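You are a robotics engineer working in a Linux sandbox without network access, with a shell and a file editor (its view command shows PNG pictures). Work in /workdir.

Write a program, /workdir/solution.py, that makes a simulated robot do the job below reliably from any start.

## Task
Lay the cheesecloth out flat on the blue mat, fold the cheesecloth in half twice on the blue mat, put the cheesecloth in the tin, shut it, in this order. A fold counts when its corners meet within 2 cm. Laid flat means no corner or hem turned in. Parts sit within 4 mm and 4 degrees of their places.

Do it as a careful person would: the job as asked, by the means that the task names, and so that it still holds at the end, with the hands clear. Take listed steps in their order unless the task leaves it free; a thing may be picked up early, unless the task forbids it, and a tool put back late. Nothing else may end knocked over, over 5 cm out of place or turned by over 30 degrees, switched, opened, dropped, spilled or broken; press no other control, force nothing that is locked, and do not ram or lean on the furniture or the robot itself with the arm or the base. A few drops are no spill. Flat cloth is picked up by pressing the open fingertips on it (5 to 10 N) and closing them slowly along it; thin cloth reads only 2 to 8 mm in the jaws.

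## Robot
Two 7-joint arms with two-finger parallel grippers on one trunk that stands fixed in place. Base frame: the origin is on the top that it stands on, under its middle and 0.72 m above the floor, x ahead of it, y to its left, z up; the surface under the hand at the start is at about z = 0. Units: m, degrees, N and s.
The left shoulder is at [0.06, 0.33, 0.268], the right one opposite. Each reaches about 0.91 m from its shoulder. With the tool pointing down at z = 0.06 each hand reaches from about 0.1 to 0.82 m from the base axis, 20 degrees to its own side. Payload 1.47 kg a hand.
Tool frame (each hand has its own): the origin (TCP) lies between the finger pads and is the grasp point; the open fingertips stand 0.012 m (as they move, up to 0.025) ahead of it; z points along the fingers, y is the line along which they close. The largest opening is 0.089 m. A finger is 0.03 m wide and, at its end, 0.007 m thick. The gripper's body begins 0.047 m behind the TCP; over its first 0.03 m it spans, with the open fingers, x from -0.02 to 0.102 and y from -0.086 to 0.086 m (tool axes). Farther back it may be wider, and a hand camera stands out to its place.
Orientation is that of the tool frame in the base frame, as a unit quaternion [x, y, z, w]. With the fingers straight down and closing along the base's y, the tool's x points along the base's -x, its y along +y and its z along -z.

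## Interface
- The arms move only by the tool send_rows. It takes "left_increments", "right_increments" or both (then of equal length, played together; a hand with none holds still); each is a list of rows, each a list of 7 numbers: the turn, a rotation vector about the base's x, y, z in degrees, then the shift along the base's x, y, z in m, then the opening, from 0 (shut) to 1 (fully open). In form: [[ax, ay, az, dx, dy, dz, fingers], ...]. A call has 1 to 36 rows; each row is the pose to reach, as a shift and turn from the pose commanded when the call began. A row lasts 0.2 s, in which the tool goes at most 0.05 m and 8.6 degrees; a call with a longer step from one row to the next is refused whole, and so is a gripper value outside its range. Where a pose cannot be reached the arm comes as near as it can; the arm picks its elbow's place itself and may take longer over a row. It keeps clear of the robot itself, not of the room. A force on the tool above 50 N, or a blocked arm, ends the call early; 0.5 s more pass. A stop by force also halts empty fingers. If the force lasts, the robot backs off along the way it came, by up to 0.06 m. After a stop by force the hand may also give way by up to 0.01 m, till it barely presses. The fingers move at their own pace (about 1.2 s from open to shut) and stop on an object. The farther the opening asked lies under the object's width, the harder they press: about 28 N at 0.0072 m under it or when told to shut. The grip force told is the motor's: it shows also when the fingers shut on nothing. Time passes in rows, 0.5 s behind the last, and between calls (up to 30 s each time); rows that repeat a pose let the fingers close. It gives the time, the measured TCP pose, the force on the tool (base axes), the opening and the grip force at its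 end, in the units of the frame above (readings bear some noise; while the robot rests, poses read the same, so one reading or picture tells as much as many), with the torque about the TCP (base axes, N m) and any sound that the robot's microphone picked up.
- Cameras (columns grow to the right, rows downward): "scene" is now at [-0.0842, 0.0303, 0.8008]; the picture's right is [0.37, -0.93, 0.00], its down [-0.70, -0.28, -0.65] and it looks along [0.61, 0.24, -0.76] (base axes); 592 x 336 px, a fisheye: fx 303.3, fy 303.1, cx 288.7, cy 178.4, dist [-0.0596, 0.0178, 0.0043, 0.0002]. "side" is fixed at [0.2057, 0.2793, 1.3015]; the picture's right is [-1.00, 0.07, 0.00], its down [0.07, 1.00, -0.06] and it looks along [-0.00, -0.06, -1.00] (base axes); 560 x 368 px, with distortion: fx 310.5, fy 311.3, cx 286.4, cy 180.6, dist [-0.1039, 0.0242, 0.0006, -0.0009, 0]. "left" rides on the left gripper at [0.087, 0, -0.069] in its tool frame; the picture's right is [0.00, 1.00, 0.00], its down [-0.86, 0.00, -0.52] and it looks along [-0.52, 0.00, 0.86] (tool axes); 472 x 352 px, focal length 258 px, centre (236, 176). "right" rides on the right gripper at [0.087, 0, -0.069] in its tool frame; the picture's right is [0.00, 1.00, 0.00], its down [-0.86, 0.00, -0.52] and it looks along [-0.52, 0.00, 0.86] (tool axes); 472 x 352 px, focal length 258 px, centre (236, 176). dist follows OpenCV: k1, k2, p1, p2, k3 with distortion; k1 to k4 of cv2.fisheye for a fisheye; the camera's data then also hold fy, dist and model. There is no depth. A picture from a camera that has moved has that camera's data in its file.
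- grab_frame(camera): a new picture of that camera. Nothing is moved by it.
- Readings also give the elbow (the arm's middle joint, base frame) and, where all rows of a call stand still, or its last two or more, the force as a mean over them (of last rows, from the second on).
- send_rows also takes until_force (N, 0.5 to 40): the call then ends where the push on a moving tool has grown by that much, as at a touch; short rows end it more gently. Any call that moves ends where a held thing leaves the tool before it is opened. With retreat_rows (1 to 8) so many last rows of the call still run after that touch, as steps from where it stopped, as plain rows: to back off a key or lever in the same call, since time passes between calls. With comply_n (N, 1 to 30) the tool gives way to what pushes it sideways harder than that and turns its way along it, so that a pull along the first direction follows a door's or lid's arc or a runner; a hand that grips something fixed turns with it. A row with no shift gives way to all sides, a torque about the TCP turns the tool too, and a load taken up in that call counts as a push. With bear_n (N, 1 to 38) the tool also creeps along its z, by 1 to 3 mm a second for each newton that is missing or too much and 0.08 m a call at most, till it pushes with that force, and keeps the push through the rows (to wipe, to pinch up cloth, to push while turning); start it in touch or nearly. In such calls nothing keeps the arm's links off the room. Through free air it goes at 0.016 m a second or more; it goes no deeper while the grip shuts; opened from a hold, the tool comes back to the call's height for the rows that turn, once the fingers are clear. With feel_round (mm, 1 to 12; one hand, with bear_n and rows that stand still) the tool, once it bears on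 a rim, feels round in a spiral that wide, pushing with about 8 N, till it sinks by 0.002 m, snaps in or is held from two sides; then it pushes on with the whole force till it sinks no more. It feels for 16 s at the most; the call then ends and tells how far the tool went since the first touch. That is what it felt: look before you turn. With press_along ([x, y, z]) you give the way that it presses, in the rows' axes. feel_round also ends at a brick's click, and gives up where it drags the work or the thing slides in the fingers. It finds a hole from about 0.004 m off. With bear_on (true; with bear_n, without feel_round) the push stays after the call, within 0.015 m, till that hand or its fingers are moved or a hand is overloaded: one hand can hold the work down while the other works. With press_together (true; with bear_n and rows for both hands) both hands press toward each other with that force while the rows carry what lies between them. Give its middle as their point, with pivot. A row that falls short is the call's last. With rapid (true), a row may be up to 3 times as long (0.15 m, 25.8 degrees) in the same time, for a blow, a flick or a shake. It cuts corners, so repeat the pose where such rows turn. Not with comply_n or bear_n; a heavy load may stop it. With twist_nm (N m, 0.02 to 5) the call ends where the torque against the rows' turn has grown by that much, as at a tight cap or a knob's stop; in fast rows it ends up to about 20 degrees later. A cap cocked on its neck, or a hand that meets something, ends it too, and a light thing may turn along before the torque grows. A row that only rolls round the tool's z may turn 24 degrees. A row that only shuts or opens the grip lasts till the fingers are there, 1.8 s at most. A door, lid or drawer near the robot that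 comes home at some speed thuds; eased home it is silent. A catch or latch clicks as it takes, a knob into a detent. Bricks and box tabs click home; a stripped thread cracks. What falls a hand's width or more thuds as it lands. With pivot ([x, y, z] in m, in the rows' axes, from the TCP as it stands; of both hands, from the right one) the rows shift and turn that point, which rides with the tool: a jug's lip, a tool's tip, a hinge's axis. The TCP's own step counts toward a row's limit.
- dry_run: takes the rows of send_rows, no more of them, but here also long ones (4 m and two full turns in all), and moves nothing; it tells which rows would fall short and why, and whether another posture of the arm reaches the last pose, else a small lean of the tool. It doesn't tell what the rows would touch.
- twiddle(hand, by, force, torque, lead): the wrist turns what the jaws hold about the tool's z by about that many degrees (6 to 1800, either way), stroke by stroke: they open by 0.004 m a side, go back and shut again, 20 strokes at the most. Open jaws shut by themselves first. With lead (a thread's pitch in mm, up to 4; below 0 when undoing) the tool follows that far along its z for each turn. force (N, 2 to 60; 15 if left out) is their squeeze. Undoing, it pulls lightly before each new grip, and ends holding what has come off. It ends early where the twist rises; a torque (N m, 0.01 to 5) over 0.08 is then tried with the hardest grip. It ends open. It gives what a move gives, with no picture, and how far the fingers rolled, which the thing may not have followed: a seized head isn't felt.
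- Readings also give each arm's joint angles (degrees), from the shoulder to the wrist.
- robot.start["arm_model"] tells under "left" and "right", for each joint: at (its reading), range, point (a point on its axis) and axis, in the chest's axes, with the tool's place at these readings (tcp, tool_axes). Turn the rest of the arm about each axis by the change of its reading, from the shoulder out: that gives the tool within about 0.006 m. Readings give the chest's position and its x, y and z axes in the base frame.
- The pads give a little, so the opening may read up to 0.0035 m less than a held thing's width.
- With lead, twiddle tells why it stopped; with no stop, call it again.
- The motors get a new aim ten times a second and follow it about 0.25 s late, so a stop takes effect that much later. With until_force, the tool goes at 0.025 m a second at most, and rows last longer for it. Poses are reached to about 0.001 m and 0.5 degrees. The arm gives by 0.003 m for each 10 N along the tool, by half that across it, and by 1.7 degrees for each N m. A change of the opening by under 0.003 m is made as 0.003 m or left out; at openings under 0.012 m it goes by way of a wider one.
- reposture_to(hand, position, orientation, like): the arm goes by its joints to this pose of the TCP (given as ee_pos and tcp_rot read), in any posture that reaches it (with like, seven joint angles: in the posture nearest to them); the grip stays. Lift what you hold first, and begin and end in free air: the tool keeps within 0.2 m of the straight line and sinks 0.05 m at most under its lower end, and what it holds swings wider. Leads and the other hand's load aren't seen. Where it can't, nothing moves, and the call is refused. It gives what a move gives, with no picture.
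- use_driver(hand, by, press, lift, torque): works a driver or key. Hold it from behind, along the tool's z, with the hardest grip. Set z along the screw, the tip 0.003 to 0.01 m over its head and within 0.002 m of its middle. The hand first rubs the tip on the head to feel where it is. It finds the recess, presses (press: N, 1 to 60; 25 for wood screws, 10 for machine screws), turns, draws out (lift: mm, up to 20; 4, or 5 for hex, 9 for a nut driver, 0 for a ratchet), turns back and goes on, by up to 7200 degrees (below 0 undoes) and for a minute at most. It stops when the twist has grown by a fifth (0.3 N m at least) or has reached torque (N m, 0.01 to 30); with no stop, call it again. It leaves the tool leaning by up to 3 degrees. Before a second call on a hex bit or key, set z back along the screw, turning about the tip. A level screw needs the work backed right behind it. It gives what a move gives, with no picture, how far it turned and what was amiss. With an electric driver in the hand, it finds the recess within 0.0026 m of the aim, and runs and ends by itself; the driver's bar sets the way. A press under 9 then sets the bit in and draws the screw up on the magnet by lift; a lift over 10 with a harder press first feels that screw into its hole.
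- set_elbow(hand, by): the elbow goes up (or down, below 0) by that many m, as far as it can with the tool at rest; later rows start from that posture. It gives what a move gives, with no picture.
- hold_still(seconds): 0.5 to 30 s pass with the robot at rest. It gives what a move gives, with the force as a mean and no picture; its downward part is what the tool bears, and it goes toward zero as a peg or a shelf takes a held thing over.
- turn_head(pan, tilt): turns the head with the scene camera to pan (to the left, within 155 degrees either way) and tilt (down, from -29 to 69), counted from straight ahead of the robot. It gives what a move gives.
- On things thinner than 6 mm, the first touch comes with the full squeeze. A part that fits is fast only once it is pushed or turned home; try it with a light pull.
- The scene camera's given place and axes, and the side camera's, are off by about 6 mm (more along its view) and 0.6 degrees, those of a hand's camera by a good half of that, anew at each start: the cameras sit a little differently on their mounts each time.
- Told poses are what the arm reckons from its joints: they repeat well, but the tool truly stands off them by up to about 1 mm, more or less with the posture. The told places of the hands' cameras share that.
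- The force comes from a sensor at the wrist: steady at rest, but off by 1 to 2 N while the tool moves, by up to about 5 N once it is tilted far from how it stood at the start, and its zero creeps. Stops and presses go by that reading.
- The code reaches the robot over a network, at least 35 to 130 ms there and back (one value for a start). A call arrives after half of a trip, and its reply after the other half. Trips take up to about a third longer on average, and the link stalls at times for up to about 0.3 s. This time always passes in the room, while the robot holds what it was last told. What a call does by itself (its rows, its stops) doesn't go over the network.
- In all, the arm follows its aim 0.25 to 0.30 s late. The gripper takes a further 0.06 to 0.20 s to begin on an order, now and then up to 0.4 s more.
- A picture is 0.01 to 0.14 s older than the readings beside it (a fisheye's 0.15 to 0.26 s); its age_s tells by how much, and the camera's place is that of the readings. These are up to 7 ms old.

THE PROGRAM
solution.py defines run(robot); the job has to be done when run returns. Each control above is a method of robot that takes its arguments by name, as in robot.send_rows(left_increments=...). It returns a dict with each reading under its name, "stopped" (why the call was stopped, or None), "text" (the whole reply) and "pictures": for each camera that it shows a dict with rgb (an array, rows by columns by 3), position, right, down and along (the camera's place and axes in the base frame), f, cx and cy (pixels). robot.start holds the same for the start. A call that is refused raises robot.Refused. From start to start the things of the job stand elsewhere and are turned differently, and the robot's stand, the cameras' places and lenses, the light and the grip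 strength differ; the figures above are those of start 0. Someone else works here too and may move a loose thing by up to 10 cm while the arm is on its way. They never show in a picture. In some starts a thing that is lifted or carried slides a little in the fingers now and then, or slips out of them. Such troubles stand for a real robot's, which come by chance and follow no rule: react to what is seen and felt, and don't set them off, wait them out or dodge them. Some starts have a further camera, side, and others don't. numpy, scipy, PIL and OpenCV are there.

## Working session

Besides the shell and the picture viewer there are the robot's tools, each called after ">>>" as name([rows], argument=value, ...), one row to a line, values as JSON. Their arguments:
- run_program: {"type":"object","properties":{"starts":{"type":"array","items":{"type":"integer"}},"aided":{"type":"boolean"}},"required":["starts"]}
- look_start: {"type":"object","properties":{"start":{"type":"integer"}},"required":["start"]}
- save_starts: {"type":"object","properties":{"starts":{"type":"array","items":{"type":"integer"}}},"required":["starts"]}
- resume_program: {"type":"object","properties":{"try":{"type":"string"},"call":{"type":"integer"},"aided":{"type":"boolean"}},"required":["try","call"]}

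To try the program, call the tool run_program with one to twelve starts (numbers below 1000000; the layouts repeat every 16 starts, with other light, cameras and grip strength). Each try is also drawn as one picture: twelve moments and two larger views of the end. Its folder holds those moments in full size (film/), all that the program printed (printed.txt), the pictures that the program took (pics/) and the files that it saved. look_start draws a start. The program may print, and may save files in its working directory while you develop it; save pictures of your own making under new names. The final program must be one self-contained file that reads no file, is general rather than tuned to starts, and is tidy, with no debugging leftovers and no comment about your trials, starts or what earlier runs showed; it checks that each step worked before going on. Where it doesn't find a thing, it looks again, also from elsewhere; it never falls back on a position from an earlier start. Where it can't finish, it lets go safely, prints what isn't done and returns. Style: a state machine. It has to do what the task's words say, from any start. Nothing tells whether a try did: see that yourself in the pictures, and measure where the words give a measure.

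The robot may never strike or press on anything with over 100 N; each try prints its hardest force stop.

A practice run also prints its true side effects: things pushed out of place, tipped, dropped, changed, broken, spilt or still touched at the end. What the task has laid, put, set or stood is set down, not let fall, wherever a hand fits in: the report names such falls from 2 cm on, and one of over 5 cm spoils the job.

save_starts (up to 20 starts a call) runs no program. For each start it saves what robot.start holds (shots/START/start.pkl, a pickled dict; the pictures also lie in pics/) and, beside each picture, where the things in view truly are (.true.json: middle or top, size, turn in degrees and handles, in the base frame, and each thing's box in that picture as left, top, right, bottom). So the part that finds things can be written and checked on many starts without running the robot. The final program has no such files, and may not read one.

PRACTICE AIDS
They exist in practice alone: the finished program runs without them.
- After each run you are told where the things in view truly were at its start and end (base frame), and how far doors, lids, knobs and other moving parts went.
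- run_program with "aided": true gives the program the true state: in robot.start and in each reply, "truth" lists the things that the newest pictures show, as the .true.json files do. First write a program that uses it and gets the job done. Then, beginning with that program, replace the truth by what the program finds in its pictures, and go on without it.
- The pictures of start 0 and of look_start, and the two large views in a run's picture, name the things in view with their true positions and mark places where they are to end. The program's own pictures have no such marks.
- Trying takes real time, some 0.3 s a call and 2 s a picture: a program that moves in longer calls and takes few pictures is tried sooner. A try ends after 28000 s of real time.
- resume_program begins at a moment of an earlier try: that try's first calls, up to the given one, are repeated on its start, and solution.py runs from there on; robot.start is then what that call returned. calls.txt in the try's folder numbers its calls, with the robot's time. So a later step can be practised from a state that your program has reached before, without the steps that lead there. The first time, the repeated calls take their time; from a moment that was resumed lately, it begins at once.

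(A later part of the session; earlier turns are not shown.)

```bash
cd /workdir; cat src/c_see.py
```

```text
# ---------------------------------------------------------------- seeing

CLOTH_BLUE, METAL_BLUE = 0.2, 0.36          # how much bluer than the wood they are


def project(camera, points):
    """Where points of the base frame fall in the picture of a hand's camera."""
    offset = np.asarray(points, float) - camera['position']
    depth = np.maximum(offset @ camera['along'], 1e-6)
    return np.stack([camera['cx'] - 0.5 + camera['f'] * (offset @ camera['right']) / depth,
                     camera['cy'] - 0.5 + camera['f'] * (offset @ camera['down']) / depth], -1)


def on_level(camera, pixels, level):
    """Where the rays through pixels meet a level."""
    rays = np.c_[(pixels + 0.5 - [camera['cx'], camera['cy']]) / camera['f'], np.ones(len(pixels))] \
        @ np.array([camera['right'], camera['down'], camera['along']])
    eye = np.asarray(camera['position'])
    return eye[:2] + rays[:, :2] * ((level - eye[2]) / rays[:, 2])[:, None]


def remounted(camera, error):
    """The camera's data, corrected by a shift and a turn in its own axes."""
    axes = np.array([camera['right'], camera['down'], camera['along']]).T
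    right, down, along = (axes @ Rotation.from_rotvec(error[3:]).as_matrix()).T
    return {**camera, 'position': camera['position'] + axes @ error[:3], 'right': right, 'down': down, 'along': along}


def blueness(rgb):
    """A measure of hue that shade does not change: least on wood, more on cloth and metal, most on the mat."""
    logs = np.log(cv2.GaussianBlur(rgb.astype(np.float32), (0, 0), 0.7) + 4)
    return logs[..., 2] - 0.5 * (logs[..., 0] + logs[..., 1])


def disc(radius):
    return cv2.getStructuringElement(cv2.MORPH_ELLIPSE, (2 * radius + 1, 2 * radius + 1))


def opened(mask, radius):
    return cv2.morphologyEx(mask.astype(np.uint8), cv2.MORPH_OPEN, disc(radius)) > 0


def grown(mask, radius):
    return cv2.dilate(mask.astype(np.uint8), disc(radius)) > 0


def largest(mask):
    labels, count = ndimage.label(mask)
    return labels == 1 + np.bincount(labels.ravel())[1:].argmax() if count else mask


def unhidden(camera):
    """The pixels that show neither the hand's own fingers nor the feet of the arms and the head."""
    value = camera['rgb'].max(2)
    free = np.zeros(value.shape, np.uint8)
    free[2:-2, 2:-2] = 1
    dark = value < 0.42 * np.percentile(value, 75)
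    dark[:205] = False
    labels, _ = ndimage.label(opened(dark, 2))
    free[grown(np.isin(labels, np.setdiff1d(labels[-12:], [0])), 4)] = 0
    ring = np.array([unit(a) for a in range(0, 360, 20)])
    posts = [(SHOULDER[h], radius, top) for h in HANDS for radius, top in ((0.066, 0.012), (0.05, 0.2))]
    for middle, radius, top in posts + [(np.array([-0.01, 0.0]), 0.075, 0.12)]:
        points = np.array([[*(middle + radius * d), z] for d in ring for z in (0, top)])
        points = points[(points - camera['position']) @ camera['along'] > 0.02]
        if len(points) > 2:
            cv2.fillConvexPoly(free, cv2.convexHull(project(camera, points).round().astype(np.int32)), 0)
    return free


class TopView:
    """A picture redrawn as from straight above on one level, in cells of 1 mm: rows run along x, columns along y.
    Its blueness is counted from that of the wood."""
    CELL = 0.001

    def __init__(self, camera, wood, level, low, high, edge_x=np.inf):
        self.origin = np.array(low, float)
        self.x, self.y = np.meshgrid(*(np.arange(a, b, self.CELL) for a, b in zip(low, high)), indexing='ij')
        self.pixels = project(camera, np.stack([self.x, self.y, np.full_like(self.x, level)], -1)).astype(np.float32)
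        eye = camera['position']
        on_table = eye[0] + (self.x - eye[0]) * eye[2] / (eye[2] - level) < edge_x
        self.seen = (self.warp(unhidden(camera).astype(np.float32)) > 0.99) & on_table
        blue = blueness(camera['rgb']) - wood
        glaring_cloth = (camera['rgb'][..., 0] > 244) & (blue < min(METAL_BLUE, -wood) - 0.03)
        self.blue = self.warp(np.where(glaring_cloth, np.minimum(blue, CLOTH_BLUE), blue))
        self.light = self.warp(np.log(cv2.GaussianBlur(camera['rgb'].astype(np.float32).mean(2), (0, 0), 0.8) + 4))

    def offsets(self, place, yaw):
        """How far each cell lies from a place, along a heading and to the left of it."""
        return [(self.x - place[0]) * way[0] + (self.y - place[1]) * way[1] for way in (unit(yaw), unit(yaw + 90))]

    def warp(self, image):
        return cv2.remap(image, self.pixels[..., 0], self.pixels[..., 1], cv2.INTER_LINEAR)

    def place(self, cells):
        return self.origin + np.asarray(cells, float)[..., ::-1] * self.CELL

    def cell(self, places):
        return ((np.asarray(places) - self.origin) / self.CELL)[..., ::-1]

    def sample(self, image, places):
        cells = self.cell(places)
        return ndimage.map_coordinates(image.astype(np.float32), [cells[..., 1], cells[..., 0]], order=1)

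    def outline(self, mask):
        """The edge of a mask as points 1 mm apart, anticlockwise."""
        contours = cv2.findContours(mask.astype(np.uint8), cv2.RETR_EXTERNAL, cv2.CHAIN_APPROX_NONE)[0]
        points = ndimage.gaussian_filter1d(self.place(max(contours, key=len)[:, 0]), 1.2, axis=0, mode='wrap')
        if cross(points, np.roll(points, -1, 0)).sum() < 0:
            points = points[::-1]
        points = np.vstack([points, points[:1]])
        along = np.r_[0, np.cumsum(np.linalg.norm(np.diff(points, axis=0), axis=1))]
        steps = np.arange(0, along[-1], self.CELL)
        return np.stack([np.interp(steps, along, points[:, k]) for k in (0, 1)], 1)


@dataclass
class Box:
    """A rectangle seen from above; its length runs along its yaw."""
    middle: np.ndarray
    yaw: float
    length: float
    width: float
    top: float = 0.0

    def corner_toward(self, way):
        axes = unit(self.yaw) * self.length / 2, unit(self.yaw + 90) * self.width / 2
        return self.middle + sum(axis * np.sign(axis @ way) for axis in axes)


def blobs(view, mask):
    """The smallest box round each part of a mask."""
    for contour in cv2.findContours(mask.astype(np.uint8), cv2.RETR_EXTERNAL, cv2.CHAIN_APPROX_SIMPLE)[0]:
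        a, b, c, _ = view.place(cv2.boxPoints(cv2.minAreaRect(contour)))
        short, long = sorted((b - a, c - b), key=length)
        yield Box((a + c) / 2, heading(long), length(long), length(short))


def fit_line(points):
    middle = points.mean(0)
    way = np.linalg.svd(points - middle, full_matrices=False)[2][0]
    return middle, way if way @ (points[-1] - points[0]) > 0 else -way


def meet(a, b):
    return a[0] + a[1] * cross(b[0] - a[0], b[1]) / cross(a[1], b[1])


@dataclass
class Corner:
    """A corner of the cloth's outline. Its hems run from the tip; the second lies anticlockwise of the first."""
    tip: np.ndarray
    hems: tuple
    runs: tuple = (0.0, 0.0)        # how far each hem stays straight
    score: float = 0.0              # near 1 for a true corner that lies flat, less for the end of a fold

    @property
    def angle(self):
        return math.degrees(math.atan2(cross(*self.hems), self.hems[0] @ self.hems[1]))

    @property
    def out(self):
        return -direction(self.hems[0] + self.hems[1])


def straight_run(points):
    """How many of the points lie on a line from the first on."""
    count = 10
    while count < len(points):
        middle, way = fit_line(points[:count + 2])
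        if np.abs(cross(points[:count + 2] - middle, way)).max() > 0.0012 + 0.00002 * count:
            break
        count += 2 + count // 20
    return count


class Cloth:
    """The cloth in one view: its outline and the corners of that."""

    def __init__(self, view, mask):
        self.view, self.mask, self.edge = view, mask, view.outline(mask)
        self.area = mask.sum() * view.CELL ** 2
        self.middle = np.array([view.x[mask].mean(), view.y[mask].mean()])
        self.in_sight = view.sample(ndimage.distance_transform_edt(view.seen) * view.CELL, self.edge) > 0.005
        self.corners = sorted(self.find_corners(), key=lambda corner: -corner.score)

    @classmethod
    def find(cls, view, bluest=0.45):
        """The largest patch of the cloth's hue; bluest is where it ends against a bluer ground."""
        core = largest(opened((view.blue > 0.13) & (view.blue < 0.255) & view.seen, 4))
        if core.sum() < 2500:
            return None
        labels, _ = ndimage.label(opened((view.blue > 0.10) & (view.blue < bluest) & view.seen, 2) & grown(core, 12))
        return cls(view, ndimage.binary_fill_holes(labels == np.bincount(labels[core]).argmax()))

    def box(self):
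        return max(blobs(self.view, self.mask), key=lambda box: box.length)

    def crease(self, from_x=0.0):
        """The length of the longest dark line well inside the outline: the edge of a layer that lies awry."""
        light = self.view.light
        dip = cv2.medianBlur(((light - 3) * 80).clip(0, 255).astype(np.uint8), 21) / 80 + 3 - light
        inner = (ndimage.distance_transform_edt(self.mask & self.view.seen) * self.view.CELL > 0.024) & (self.view.x > from_x)
        return max((line.length for line in blobs(self.view, grown((dip > 0.07) & inner, 1))), default=0.0)

    def bluntest(self):
        """The corner of the box that the outline stays farthest from: the outline's nearest point, and the step from that to the corner."""
        box = self.box()
        corners = [box.corner_toward(unit(box.yaw + turn)) for turn in range(45, 360, 90)]
        nearest = [self.edge[np.linalg.norm(self.edge - corner, axis=1).argmin()] for corner in corners]
        return max(((point, corner - point) for point, corner in zip(nearest, corners)), key=lambda pair: length(pair[1]))

    def rim(self, place, out):
        """Where the outline ends, going out along the line through a place."""
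        ahead = self.edge[np.abs(cross(self.edge - place, out)) < 0.015]
        if not len(ahead):
            raise Setback('the cloth is not where it was')
        return place + out * ((ahead - place) @ out).max()

    def by_corner(self, place, end, side, inset):
        """On the end of the cloth that is at a place, the point that far in from one side."""
        return self.rim(self.rim(place - 0.03 * end, side) - inset * side, end)

    def neck(self, out, width):
        """Going in from the cloth's tip in a direction, the middle of the line on which it has grown that wide."""
        along, across = self.edge @ out, cross(out, self.edge)
        for depth in along.max() - np.arange(0.02, 0.062, 0.001):
            if np.ptp(across[along > depth - 0.001]) > width:
                break
        return out * depth + unit(heading(out) + 90) * (across[along > depth].min() + across[along > depth].max()) / 2

    def tip_toward(self, way):
        return self.edge[np.argmax(self.edge @ way)]

    def find_corners(self):
        edge, count = self.edge, len(self.edge)
        before, after = edge - np.roll(edge, 9, 0), np.roll(edge, -9, 0) - edge
        bend = np.degrees(np.arctan2(cross(before, after), (before * after).sum(1)))
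        for i in np.flatnonzero((bend > 38) & (bend == ndimage.maximum_filter1d(bend, 19, mode='wrap')) & self.in_sight):
            sides = [edge[(i + sign * np.arange(4, min(420, count // 2))) % count] for sign in (1, -1)]
            runs = [straight_run(side) for side in sides]
            lines = [fit_line(side[:min(run, 36)]) for side, run in zip(sides, runs)]
            corner = Corner(edge[i], (lines[0][1], lines[1][1]), tuple((run + 4) * 0.001 for run in runs))
            if 25 < corner.angle < 140:
                corner.tip = meet(*lines)
                blunt = np.linalg.norm(edge - corner.tip, axis=1).min()
                corner.score = min(1, min(corner.runs) / 0.035) \
                    * math.exp(-((corner.angle - 90) / 18) ** 2 - (max(0, blunt - 0.0025) / 0.002) ** 2)
                yield corner

    def corner_toward(self, way, reach=0.025):
        """The best corner at the cloth's far end in a direction; where there is none, one made up at that end."""
        end = self.tip_toward(way)
        there = [c for c in self.corners if (end - c.tip) @ way < reach and c.score > 0.08]
        return there[0] if there else Corner(end, (unit(heading(way) + 135), unit(heading(way) - 135)))


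def mat_rim(camera):
    """The pixels, to a fraction, at which the mat borders on the table, and the blueness of that wood."""
    blue, free = blueness(camera['rgb']), unhidden(camera) > 0
    core = largest(opened((blue > 0.28) & free, 2))
    around = grown(core, 10) & ~grown(core, 6) & free
    if core.sum() < 4000 or not around.any():
        return np.zeros((0, 2)), 0.0
    wood = float(np.median(blue[around & (blue < np.percentile(blue[around], 15) + 0.09)]))
    mat = ndimage.binary_fill_holes((blue > (wood + np.median(blue[core])) / 2) & grown(core, 3))
    bare = (np.abs(blue - wood) < 0.1) & free
    rim = mat & grown(~mat, 1) & ~grown(opened(~(bare | grown(mat, 4)), 1) | ~free, 6)
    contrast = cv2.GaussianBlur(camera['rgb'][..., 2].astype(np.float32) - camera['rgb'][..., 0], (0, 0), 1.0)
    sides = [cv2.blur(contrast * m, (17, 17))[rim] / cv2.blur(m.astype(np.float32), (17, 17))[rim].clip(1e-3)
             for m in (~grown(~mat, 3), bare & ~grown(mat, 3))]
    slope = np.stack(np.gradient(contrast)[::-1], -1)[rim]
    steps = ((sides[0] + sides[1]) / 2 - contrast[rim]) / (slope ** 2).sum(1).clip(1.0)
    return np.argwhere(rim)[:, ::-1] + slope * steps[:, None], wood


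def fit_mat(sightings, low, high):
    """From the mat's rim as one camera saw it from several sides: the mat's extent and the error of that camera's mount."""
    def misses(x):
        found = [x[4:] / MOUNT_PLAY]
        for camera, pixels in sightings:
            true = remounted(camera, x[4:])
            gaps = []
            for side in range(4):
                facing = (true['position'][side % 2] - x[side]) * (1 if side > 1 else -1) > 0
                gaps.append(on_level(true, pixels[::3], 0.0 if facing else MAT_TOP)[:, side % 2] - x[side])
            found.append(np.take_along_axis(np.array(gaps), np.abs(gaps).argmin(0)[None], 0)[0] / 0.002)
        return np.concatenate(found)

    x = optimize.least_squares(misses, np.r_[low, high, np.zeros(6)], loss='cauchy', f_scale=2, x_scale=0.003).x
    return x[:2], x[2:4], x[4:]


def fit_metal(view, guess):
    """Fits a square to the outline of a metal thing against the wood or the mat; None unless most of its sides show."""
    square = guess
    for reach in (0.02, 0.007):
        offsets, points, sides = np.arange(reach, -reach, -0.0005), [], []
        for side in range(4):
            out, along = unit(square.yaw + 90 * side), unit(square.yaw + 90 * side + 90)
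            for share in np.linspace(-0.42, 0.42, 25):
                line = square.middle + along * square.length * share + out * (square.length / 2 + offsets[:, None])
                blue, seen = view.sample(view.blue, line), view.sample(view.seen, line) > 0.99
                metal, ground = (blue > 0.15) & (blue < 0.75), (blue < 0.08) | (blue > 0.9)
                steps = np.flatnonzero(ground[:-12] & ~metal[6:-6] & metal[7:-5] & metal[12:]) + 6
                steps = [i for i in steps if seen[i - 6:i + 6].all()]
                if steps:
                    points.append(line[min(steps, key=lambda i: abs(offsets[i]))])
                    sides.append(side)
        if (np.bincount(sides, minlength=4) >= 6).sum() < 3:
            return None
        points, sides = np.array(points), np.array(sides)

        def misses(x):
            angles = np.radians(x[2] + 90 * sides)
            return ((points - x[:2]) * np.c_[np.cos(angles), np.sin(angles)]).sum(1) - x[3] / 2

        fit = optimize.least_squares(misses, [*square.middle, square.yaw, square.length], loss='cauchy', f_scale=0.001,
                                     x_scale=[1, 1, 500, 1])
        square = Box(fit.x[:2], fit.x[2], fit.x[3], fit.x[3])
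    return square if (np.abs(fit.fun) < 0.002).sum() > 40 else None


class Scene:
    """Finds the things of the job with the hands' cameras."""

    def __init__(self, body):
        self.body = body
        self.mount = {hand: np.zeros(6) for hand in HANDS}
        self.wood = {}
        self.mat_low = self.mat_high = self.edge_x = None

    def camera(self, hand):
        return remounted(self.body.picture(hand), self.mount[hand])

    def look(self, hand, point, height, yaws=None):
        self.body.go(hand, self.body.view_pose(hand, np.asarray(point, float), height, yaws))
        return self.camera(hand)

    def find_mat(self):
        for point in ((0.32, 0.15), (0.35, 0.28), (0.35, -0.05), (0.22, 0.12)):
            camera = self.look('right', point, 0.45, [-180, -135])
            rim, wood = mat_rim(camera)
            if len(rim) > 100:
                low, high = np.percentile(on_level(camera, rim, MAT_TOP), [1, 99], axis=0)
                if (high - low).min() > CLOTH_SIDE:
                    self.mat_low, self.mat_high = low, high
                    return camera, rim, wood
        raise Setback('the mat is not in sight')

    def calibrate(self, hand, first=None):
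        """Looks at the mat from several sides, which tells how the camera truly sits on its hand."""
        self.mount[hand] = np.zeros(6)
        if first is None:
            camera = self.look(hand, (self.mat_low + self.mat_high) / 2 + [0.06, 0], 0.42, [-180])
            first = camera, *mat_rim(camera)
        sightings, self.wood[hand] = [first[:2]], first[2]
        corner = np.array([self.mat_high[0], self.mat_low[1]])
        for offset, yaw in (((-0.04, 0.03), -100), ((-0.02, 0.11), -180), ((-0.04, 0.03), -260)):
            camera = self.look(hand, corner + offset, 0.21, [yaw])
            sightings.append((camera, mat_rim(camera)[0]))
        if min(len(rim) for _, rim in sightings) < 60:
            raise Setback('the rim of the mat is not in sight')
        low, high, error = fit_mat(sightings, self.mat_low, self.mat_high)
        if np.abs(error / MOUNT_PLAY).max() > 5:
            raise Setback('the pictures of the mat do not agree')
        self.mount[hand], self.mat_low, self.mat_high = error, low, high

    def find_table_edge(self, camera):
        view = TopView(camera, self.wood['right'], 0.0, [self.mat_high[0] + 0.008, self.mat_low[1]], self.mat_high + [0.1, 0])
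        wooden = ((np.abs(view.blue) < 0.1) & view.seen).sum(1) > 0.5 * view.seen.sum(1)
        first = np.argmax(wooden)
        self.edge_x = view.x[first + np.argmin(np.r_[wooden[first:-1], False]), 0]

    def view(self, hand, camera, level, low, high):
        return TopView(camera, self.wood[hand], level, low, high, self.edge_x - 0.002)

    def cloth(self, hand, camera, level=MAT_TOP + 0.001):
        """The cloth, if it shows on the mat or to the right of it."""
        return Cloth.find(self.view(hand, camera, level, (0.0, self.mat_low[1] - 0.42), (self.edge_x, self.mat_high[1] + 0.03)))

    def cloth_in_tin(self, camera, tin):
        view = self.view('left', camera, 0.012, tin.middle - 0.16, tin.middle + 0.16)
        view.seen &= np.abs(view.offsets(tin.middle, tin.yaw)).max(0) < TIN_SIDE / 2 - 0.014
        return Cloth.find(view, 0.26)

    def cloth_beyond(self, camera, place, out):
        """Whether cloth lies on the mat from a place outward."""
        view = self.view('left', camera, MAT_TOP + 0.001, place - 0.07, place + 0.07)
        along, across = view.offsets(place, heading(out))
        cloth = opened((view.blue > 0.1) & (view.blue < 0.3) & view.seen, 3)
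        return (cloth & (along > 0) & (along < 0.06) & (np.abs(across) < 0.03)).sum() > 300

    def shelf_view(self, camera, level):
        """The table to the left of the mat."""
        return self.view('left', camera, level, (-0.25, self.mat_high[1] - 0.2), (self.edge_x, self.mat_high[1] + 0.55))

    def search(self, name, points, spot):
        """Looks over the points in turn till spot finds a thing, then measures it from straight above."""
        for point in points:
            for _ in range(3):
                try:
                    camera = self.look('left', point, 0.38, [-90, -135, -180, -45, -225])
                except Setback:
                    break
                rough, exact = spot(camera)
                if rough is None:
                    break
                if exact is not None and length(exact.middle - point) < 0.04:
                    return exact
                point = (exact or rough).middle
        raise Setback(f'the {name} is not in sight')

    def spot_tin(self, camera):
        view = self.shelf_view(camera, TIN_RIM)
        metal = ndimage.binary_fill_holes((view.blue > 0.15) & view.seen)
        bars = [bar.middle for bar in self.bars(view)]
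        boxes = [box for box in blobs(view, opened(metal & ~grown(view.blue > 0.55, 3), 6))
                 if 0.1 < box.width and box.length < 0.26 and all(length(bar - box.middle) > 0.1 for bar in bars)]
        if not boxes:
            return None, None
        rough = max(boxes, key=lambda box: box.width)
        return rough, self.measure_tin(view, rough)

    @staticmethod
    def measure_tin(view, rough):
        tin = fit_metal(view, Box(rough.middle, wrap(rough.yaw, 90), TIN_SIDE, TIN_SIDE))
        return tin if tin and abs(tin.length - TIN_SIDE) < 0.007 else None

    def follow_tin(self, camera, last):
        """The tin in a picture that shows it in part, sought from its last place outward."""
        view, steps = self.shelf_view(camera, TIN_RIM), np.arange(-4, 5) * 0.025
        for shift in sorted((np.array([x, y]) for x in steps for y in steps), key=length):
            tin = self.measure_tin(view, replace(last, middle=last.middle + shift))
            if tin:
                return tin
        return None

    @staticmethod
    def bars(view):
        """Blue patches as small as the lid's handle."""
        return [box for box in blobs(view, opened((view.blue > 0.6) & view.seen, 2))
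                if 0.06 < box.length < 0.11 and 0.008 < box.width < 0.04]

    def spot_lid(self, camera):
        """The lid, with its yaw along its handle; its height follows from how large it looks."""
        bars = self.bars(self.shelf_view(camera, LID_TOP + 0.012))
        if not bars:
            return None, None
        for level in (LID_TOP, LID_SHUT):
            bar = (self.bars(self.shelf_view(camera, level + 0.012)) or bars)[0]
            lid = fit_metal(self.shelf_view(camera, level), Box(bar.middle, bar.yaw, LID_SIDE, LID_SIDE))
            if lid:
                eye, scale = camera['position'], (LID_SIDE + 0.001) / lid.length
                top = eye[2] + (level - eye[2]) * scale
                if abs(top - level) < 0.02:
                    return bar, Box(eye[:2] + (lid.middle - eye[:2]) * scale, lid.yaw, LID_SIDE, LID_SIDE, top)
        return bars[0], None

    def beside_mat(self, *offsets):
        return [np.array([self.mat_high[0], self.mat_high[1]]) + offset for offset in offsets]

    def find_tin(self, last=None):
        points = self.beside_mat((-0.12, 0.15), (-0.15, 0.3), (-0.3, 0.22))
        return self.search('tin', ([last.middle] if last else []) + points, self.spot_tin)

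    def find_lid(self, last=None):
        points = self.beside_mat((-0.42, 0.22), (-0.3, 0.32), (-0.12, 0.15), (-0.1, 0.32), (-0.15, -0.05))
        return self.search('lid', ([last.middle] if last else []) + points, self.spot_lid)
```

```bash
cd /workdir; sed -n 1,400p src/d_job.py
```

```text
# ---------------------------------------------------------------- handling cloth

PINCH = 0.45            # the opening from which flat cloth is pinched up
PINCH_AT = 0.032        # the middle of a pinch at a corner, along the hem that the jaws close along ...
PINCH_IN = 0.012        # ... and in from that hem
DIAGONAL_SPAN = 0.338   # the least distance of hands that hold opposite corners taut
HEM_SPAN = 0.207        # that of hands at the two ends of a hem
STRIP_TAKE = 0.055      # how much of the strip's end the jaws take in
SIDES = {'left': 1, 'right': -1}


@dataclass
class Spot:
    """Where to pinch: the place, the way in which the jaws close, the yaw that suits best,
    the heading in which the cloth leaves the hand, and whether that is surely at a corner."""
    place: np.ndarray
    way: np.ndarray
    suits: float
    leaves: float
    cornered: bool = False

    @classmethod
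    def at_corner(cls, corner, hem, along=PINCH_AT):
        """A pinch that closes along the corner's first (0) or second (1) hem."""
        way = corner.hems[hem]
        return cls(corner.tip + way * along + corner.hems[1 - hem] * PINCH_IN, way,
                   heading(way) + (90 if hem else -90), heading(-corner.out), corner.score > 0.5)


@dataclass
class Grasp:
    """What is known of a way to take several layers at once."""
    thickest: float         # the most that the jaws read when it is right
    rise: float             # how high it is lifted for a look under it ...
    bare: float             # ... and how far in from the jaws' place the mat is then bare
    opening: float          # the opening that lets it go again


SCOOP, GATHER = Grasp(0.011, 0.068, 0.015, 0.72), Grasp(0.011, 0.055, 0.028, 0.8)


class Fingers:
    """Takes hold of cloth, carries it and lets it go."""

    def __init__(self, body, scene):
        self.body, self.scene = body, scene
        self.twist = {}         # for a hand that holds cloth: its yaw less the heading in which the cloth leaves it ...
        self.cornered = {}      # ... and whether it surely holds a corner

    def check_hold(self, hands):
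        for hand in hands:
            if not self.body.holds(hand):
                raise Setback(f'the {hand} hand holds no cloth')

    @staticmethod
    def jaw_yaw(hand, place, way, suits):
        yaws = [wrist_yaw(hand, place, heading(way) + turn) for turn in (90, -90)]
        return min((y for y in yaws if abs(y - azimuth(hand, place) + 180) < 165), key=lambda y: abs(wrap(y - suits)))

    @staticmethod
    def on_edge(pose):
        """Where the tool leans across its jaws, it is the lower edges of the fingertips that are to stand on their place."""
        across = pose.lean @ unit(pose.yaw)
        return pose.moved(0.014 * np.sign(round(across)) * np.r_[unit(pose.yaw), math.sin(math.radians(across))])

    def pinch_pose(self, hand, spot):
        yaw = self.jaw_yaw(hand, spot.place, spot.way, spot.suits)
        return self.on_edge(self.body.eased(hand, [*spot.place, MAT_TOP + 0.004], yaw, unit(yaw), spare=0.4))

    def rub(self, ways, start, end, force, tilt=lambda opening: 0):
        """Bears on the cloth with the fingertips and changes their opening slowly. For each hand, ways points to the finger
        that stays in place, if one does; tilt gives, for an opening, how many degrees the tool is to lean that way."""
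        for _ in range(5):
            openings = np.linspace(start, end, max(4, round(abs(end - start) * 18)) + 1)
            openings = [start, start, *(o for o in openings if not 0 < o < 0.14), end]
            rows = {}
            for hand, way in ways.items():
                here = self.body.pose(hand)
                rows[hand] = [Pose.tips_at(here.tips + np.r_[way * (start - o) * JAW / 2, 0], here.yaw,
                                           here.lean + way * (tilt(o) - tilt(start))) for o in openings]
            stopped = self.body.play(rows, dict.fromkeys(ways, np.array(openings)), bear_n=force)['stopped']
            start = min(1.0, max(map(self.body.gap, ways)) / JAW)
            if not (stopped and 'left the tool' in stopped and abs(start - end) > 0.14):    # a finger has only slid off a hem
                return

    def pinch(self, spots):
        """Pinches up one layer at each hand's spot; tells whether all hands hold."""
        body = self.body
        poses = {hand: self.pinch_pose(hand, spot) for hand, spot in spots.items()}
        for hand, spot in spots.items():
            self.twist[hand], self.cornered[hand] = poses[hand].yaw - spot.leaves, spot.cornered
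        body.hover(poses, PINCH)
        body.move(poses, speed=0.12)
        self.rub(dict.fromkeys(poses, np.zeros(2)), PINCH, 0.0, 7)
        body.move({hand: pose.moved(0.025 * UP) for hand, pose in poses.items()})
        return all(map(body.holds, poses))

    def last_look(self, place, out):
        """The cloth from close by, if its edge still lies where it was seen before."""
        cloth = self.scene.cloth('left', self.scene.camera('left'))
        if cloth is None or length(cloth.rim(place, out) - place) > 0.012:
            raise Setback('the cloth is not where it was')
        return cloth

    def scoop(self, spots, leans):
        """Takes two layers by their edge: one fingertip pins them, the other slides along the mat and pushes the edge up to it.
        The spots lie on that edge. Gives the hands' poses."""
        body, wide = self.body, (STRIP_TAKE + 0.006) / JAW

        def tilt(opening):
            """What keeps one fingertip on the mat while the other stands on the layers."""
            return math.degrees(math.atan2(0.0022, max(opening * JAW, 0.008) + 0.005))

        def astride(hand, edge):
            spot = spots[hand]
            yaw, lean = self.jaw_yaw(hand, edge, spot.way, spot.suits), tilt(wide) * spot.way + leans.get(hand, 0)
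            return self.on_edge(Pose.tips_at([*(edge + spot.way * (STRIP_TAKE - wide * JAW / 2)), MAT_TOP + 0.007], yaw, lean))

        body.hover({hand: astride(hand, spot.place) for hand, spot in spots.items()}, wide)
        place, out = spots['left'].place, -spots['left'].way
        shift = self.last_look(place, out).rim(place, out) - place
        poses = {hand: astride(hand, spot.place + shift) for hand, spot in spots.items()}
        body.move({hand: [pose.moved(0.03 * UP), pose] for hand, pose in poses.items()}, speed=0.1)
        self.rub({hand: spot.way for hand, spot in spots.items()}, wide, 0.0, 14, tilt)
        return {hand: body.pose(hand) for hand in spots}

    def gather(self, box, out, tip):
        """Takes all layers by their corner: the fingertips stand on the mat on either side of it and push its hems together."""
        body, corner = self.body, box.corner_toward(out)
        yaw = wrist_yaw('left', corner, heading(out) + 180)
        body.hover({'left': Pose.tips_at([*(corner - 0.025 * out), MAT_TOP + 0.008], yaw)}, 1.0)
        pose = Pose.tips_at([*(self.last_look(tip, out).neck(out, JAW - 0.007) + 0.019 * out), MAT_TOP + 0.001], yaw)
        body.move({'left': [pose.moved(0.04 * UP), pose]}, speed=0.1)
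        self.rub({'left': np.zeros(2)}, 1.0, 0.0, 10)
        return {'left': body.pose('left')}

    def check_layers(self, taken, way, grasp, toward=(0, 0)):
        """Lifts what was taken a little. Where a layer stays behind on the mat, or the edge is rolled up in the jaws, it lays it back."""
        def lifted(inward, up):
            return {hand: pose.moved(np.r_[inward * way, up]) for hand, pose in taken.items()}

        body, under = self.body, taken['left'].tips[:2] + grasp.bare * way
        rolled = body.gap('left') > 2 * grasp.thickest
        if not rolled:
            body.move({hand: [lifted(0.005, 0.02)[hand], lifted(0.04, grasp.rise)[hand]] for hand in taken}, speed=0.1)
            rolled = body.gap('left') > grasp.thickest
            if not rolled and all(map(body.holds, taken)) and not self.scene.cloth_beyond(self.scene.camera('left'), under, -way):
                return
            body.move(lifted(0.0, 0.02), speed=0.06)
        body.move(lifted(0.0, 0.006), speed=0.06)
        self.release(taken, grasp.opening, toward)
        raise Setback('the edge has rolled up' if rolled else 'a layer was missed')

    def smooth(self, tip, out):
        """Flattens the packet's loose corners: one fingertip pins them behind their tip, the other strokes outward over that."""
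        body = self.body
        pin = tip - 0.046 * out
        pose = body.eased('left', [*pin, 0.013], wrist_yaw('left', pin, heading(out) + 90), lean=3 * out, spare=0.4)
        body.hover({'left': pose}, 0.0)
        body.set_grips({'left': 0.0})
        body.move({'left': pose}, speed=0.06)
        self.rub({'left': -out}, 0.0, 0.46, 10, lambda opening: np.interp(opening, [0.36, 0.46], [0, 7]))
        body.play({'left': [body.pose('left')] * 20}, bear_n=10)
        body.withdraw(['left'])

    def knead(self, hand, pin, out, openings):
        """Pins the cloth with one fingertip; the other rubs out from there, back, and out again, to these openings."""
        body, yaw = self.body, self.jaw_yaw(hand, pin, out, self.body.pose(hand).yaw)
        pose = self.on_edge(body.eased(hand, [*pin, MAT_TOP + 0.0045], yaw, unit(yaw), spare=0.3))
        body.hover({hand: pose}, 0.0, 0.04)
        body.set_grips({hand: 0.0})
        body.move({hand: pose}, speed=0.08)
        for start, end in zip([0.0, *openings], openings):
            self.rub({hand: -out}, start, end, 7)
        body.withdraw([hand])

    def yaw_for(self, hand, leaves, *places):
        """The yaw at which the cloth leaves a hand with that heading, as far as the wrist allows at all the places."""
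        bearings = [azimuth(hand, place) for place in places]
        low, high = max(bearings) - 335, min(bearings) - 25
        return float(np.clip((low + high) / 2 + wrap(leaves + self.twist[hand] - (low + high) / 2), low, high))

    def abreast(self, x, y, z, span, yaws, way=None):
        """Poses for both hands, side by side."""
        return {h: self.body.eased(h, [x, y + sign * span / 2, z], yaws[h], way) for h, sign in SIDES.items()}

    def carry(self, *stages, **options):
        self.body.move({hand: [stage[hand] for stage in stages] for hand in stages[0]}, may_lean=True, **options)
        self.check_hold(stages[0])

    def stretch(self, most):
        """Draws the hands apart till the cloth between them is taut; gives their distance."""
        body = self.body
        here = {hand: body.pose(hand) for hand in HANDS}
        way = direction(here['left'].tips - here['right'].tips)
        body.move({h: here[h].moved(sign * way * most / 2) for h, sign in SIDES.items()}, speed=0.025, may_lean=True, until_force=2.5)
        self.check_hold(HANDS)
        return length(body.pose('left').tips - body.pose('right').tips)

    def release(self, hands, opening=0.55, toward=(0, 0)):
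        """Opens the jaws clear of the table. With toward, only the finger on that side moves."""
        body, rows = self.body, {}
        shares = np.array([0.25, 0.5, 0.75, 1, 1, 1])
        for hand in hands:
            here = body.pose(hand)
            shift = np.r_[toward, abs(here.rot.apply([0, 1, 0])[2])] * opening * JAW / 2
            rows[hand] = [here.moved(shift * share) for share in shares]
        body.play(rows, dict.fromkeys(hands, shares * opening))

    def let_go(self, hands):
        self.release(hands)
        self.body.withdraw(hands)


# ---------------------------------------------------------------- the job

HEAP, LAID, FOLDED_ONCE, FOLDED_TWICE, STOWED, SHUT = range(6)
STEPS = ('lay the cloth out flat', 'fold it once', 'fold it again', 'put it in the tin', 'shut the tin')


class Job:
    """The state machine: each state does one step and returns the next state."""
    MOST_SETBACKS = 24

    def __init__(self, robot):
        self.body = Body(robot)
        self.scene = Scene(self.body)
        self.fingers = Fingers(self.body, self.scene)
        self.stage = HEAP                   # how far the job has come, unless the next look shows otherwise
        self.surveyed = False
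        self.cloth_at = self.cloth = self.tin = self.lid = self.lid_place = None
        self.lid_hold = None                # while the lid is held: the fingertips' height over it and the tool's lean
        self.holder = None                  # the hand from which the cloth hangs while it is drawn out
        self.loose_end = None               # where the corners of a cloth that is still folded are known to lie
        self.handovers = self.misses = self.mends = 0

    def run(self):
        state, setbacks = self.survey, 0
        while state:
            try:
                state = state()
            except Setback as setback:
                print(f'{state.__name__}: {setback}')
                setbacks += 1
                state = self.recover if setbacks < self.MOST_SETBACKS else self.give_up

    # ---- looking

    def survey(self):
        """Finds the mat and the table's edge, and calibrates both cameras on the mat."""
        body, scene = self.body, self.scene
        body.park('left')
        first = scene.find_mat()
        body.elbow_limit = scene.mat_high[0] - 0.58
        scene.calibrate('right', first)
        scene.find_table_edge(remounted(first[0], scene.mount['right']))
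        body.park('right')
        scene.calibrate('left')
        self.cloth_at = np.array([scene.edge_x - 0.2, scene.mat_low[1] - 0.17])
        self.surveyed = True
        return self.assess

    def see_cloth(self, hand, point, height, yaws=None):
        cloth = self.scene.cloth(hand, self.scene.look(hand, point, height, yaws))
        if cloth is None:
            raise Setback('the cloth is not in sight')
        return cloth

    def find_cloth(self):
        """The whole cloth as seen from above, looking first where it was left."""
        scene, seen = self.scene, None
        height = {HEAP: 0.36, LAID: 0.42, FOLDED_ONCE: 0.34, FOLDED_TWICE: 0.28}[self.stage]
        for point in (self.cloth_at, (scene.mat_low + scene.mat_high) / 2, (scene.edge_x - 0.2, -0.15)):
            for more in (0.0, 0.03):
                hand = 'left' if point[1] > (0.26 if self.stage < FOLDED_ONCE else 0.05) else 'right'
                self.body.park(OTHER[hand])
                with suppress(Setback):
                    seen = scene.cloth(hand, scene.look(hand, point, height + more, [-180, -135, -225] if self.stage == HEAP else [-180])) or seen
                if seen is None or seen.in_sight.all():
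                    break
                point = seen.middle
            if seen:
                return seen
        return None

    def on_mat(self, cloth):
        return ((cloth.edge > self.scene.mat_low - 0.02) & (cloth.edge < self.scene.mat_high + 0.025)).all()

    def square_tips(self):
        """The cloth's near left, near right, far right and far left corners."""
        yaw = wrap(self.cloth.box().yaw, 90)
        return np.array([self.cloth.tip_toward(unit(yaw + turn)) for turn in (135, -135, -45, 45)])

    def assess(self):
        """Checks the last step by the cloth's shape; a cloth that is not as it should be is laid out anew."""
        cloth = self.cloth = self.find_cloth()
        if cloth is None:
            return self.fetch_back
        self.cloth_at, box = cloth.middle, cloth.box()
        place, step = cloth.bluntest()
        sharp = any(corner.score > 0.5 and length(corner.tip - place) < 0.02 for corner in cloth.corners)
        if self.on_mat(cloth) and cloth.area > 0.9 * box.length * box.width and cloth.crease() < (0.08 if self.stage == FOLDED_TWICE else 0.05):
            if cloth.area > 0.96 * CLOTH_SIDE ** 2 and abs(wrap(box.yaw, 90)) < 20 and length(step) < (0.03 if sharp else 0.017):
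                self.stage = LAID
                return self.fold_once
            if self.stage == FOLDED_ONCE and -0.008 < box.length - CLOTH_SIDE < 0.014 and -0.003 < box.width - CLOTH_SIDE / 2 < 0.014:
                return self.fold_twice
            if self.stage == FOLDED_TWICE and box.length < CLOTH_SIDE / 2 + 0.026 and box.width > CLOTH_SIDE / 2 - 0.012 \
                    and cloth.crease(box.middle[0]) < 0.035:
                return self.stow
        if self.stage == LAID and self.mends < 4 and self.on_mat(cloth) and cloth.area > 0.9 * CLOTH_SIDE ** 2 \
                and length(step) < 0.033 and (length(step) < 0.015 or length(place - SHOULDER['left']) > 0.17):
            return self.mend
        if self.stage != HEAP:
            self.stage = HEAP
            raise Setback('the cloth does not lie as it should')
        return self.take_heap

    # ---- laying out

    @staticmethod
    def corner_spot(hand, corner):
        """The right hand takes a corner at its tip. The left one takes it some way along a hem,
        so that the cloth will fold a little off its diagonal."""
        if hand == 'right':
            return Spot.at_corner(corner, 1)
        return replace(Spot.at_corner(corner, 1, float(np.clip(corner.runs[1] - 0.03, PINCH_AT, 0.06))), suits=-160)

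    def take_heap(self):
        """Takes hold of the heap, by a corner if one shows. After a miss it tries the next best spot."""
        cloth = self.cloth
        corners = sorted(cloth.corners, key=lambda c: -c.score * min(sum(c.runs), 0.2) * length(c.tip - cloth.middle))
        corners = [corner for corner in corners if corner.score > 0.05]
        if self.loose_end is not None:
            corners.insert(0, cloth.corner_toward(direction(self.loose_end - cloth.middle)))
        spots = [{hand: self.corner_spot(hand, corner) for hand in HANDS} for corner in corners]
        spots += [dict.fromkeys(HANDS, Spot((cloth.middle + 3 * cloth.tip_toward(unit(way))) / 4, unit(way), -180, way + 180))
                  for way in (0, -90, 90, 180)]
        options = [[(hand, spot[hand]) for hand in ('right', 'left') if self.within_reach(hand, spot[hand])] for spot in spots]
        options = [hands[0] for hands in options if hands]
        if not options:
            return self.fetch_back
        hand, spot = options[self.misses % len(options)]
        self.misses += 1
        self.body.park(OTHER[hand])
        if not self.fingers.pinch({hand: spot}):
            raise Setback('the heap was missed')
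        self.holder, self.loose_end, self.handovers, self.misses = hand, None, 0, 0
        return self.draw_out

    def within_reach(self, hand, spot):
        place = spot.place
        if not (0.15 < place[0] < self.scene.edge_x - 0.012 and place[1] < self.scene.mat_high[1] - 0.02
                and 0.22 < length(place - SHOULDER[hand]) < 0.74 and length(place - SHOULDER[OTHER[hand]]) > 0.2):
            return False
        try:
            return self.body.easy(hand, self.fingers.pinch_pose(hand, spot).moved(0.05 * UP), 0.2)
        except Setback:
            return False

    def draw_out(self):
        """Lets the cloth hang from one hand and draws it out on the table; its farthest corner trails behind."""
        body, fingers, hand = self.body, self.fingers, self.holder
        x, side = float(np.clip(self.scene.edge_x - 0.15, 0.32, 0.38)), SIDES[hand]
        end = self.scene.mat_low[1] + (0.32 if hand == 'left' else -0.28)
        start = end - 0.48 * side
        here, yaw = body.pose(hand), fingers.yaw_for(hand, -90 * side, (x, start), (x, end))
        top = body.eased(hand, [x, start, 0.36], yaw)
        between = here.tips * 0.6 + top.tips * 0.4
        rising = body.eased(hand, [*between[:2], min(between[2] + 0.08, 0.35)], (here.yaw + yaw) / 2)
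        fingers.carry({hand: rising}, {hand: top}, wait=2)
        fingers.carry(*({hand: body.eased(hand, [x, y, z], yaw)} for y, z in ((start + 0.33 * side, 0.05), (end, 0.025))), speed=0.18)
        return self.take_trailing_corner

    def take_second(self, hand, point, yaws, choose):
        """Looks, and pinches the spot that choose picks. Where the fingers come up empty, as at the mat's rim,
        the other hand draws the cloth a little farther."""
        for _ in range(3):
            spot = choose(self.see_cloth(hand, point, 0.3, yaws))
            self.fingers.check_hold([OTHER[hand]])
            if length(spot.place - self.body.pose(OTHER[hand]).tips[:2]) < 0.17:
                self.cloth_at, self.loose_end = spot.place, spot.place
                raise Setback('the cloth has not opened out')
            if self.fingers.pinch({hand: spot}):
                return
            self.body.withdraw([hand])
            holding = self.body.pose(OTHER[hand])
            self.fingers.carry({OTHER[hand]: holding.moved([0, 0.045 * SIDES[OTHER[hand]], 0])})
        raise Setback('the corner was missed')

    def take_trailing_corner(self):
        """Takes that corner too. Unless the hands then hold the ends of a diagonal, the one with the poorer hold lets go."""
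        body, fingers, first = self.body, self.fingers, self.holder
        second, held = OTHER[first], body.pose(first).tips[:2]

        def trailing(cloth):
            farthest = cloth.edge[np.argmax(np.linalg.norm(cloth.edge - held, axis=1))]
            return self.corner_spot(second, cloth.corner_toward(direction(farthest - held)))
```

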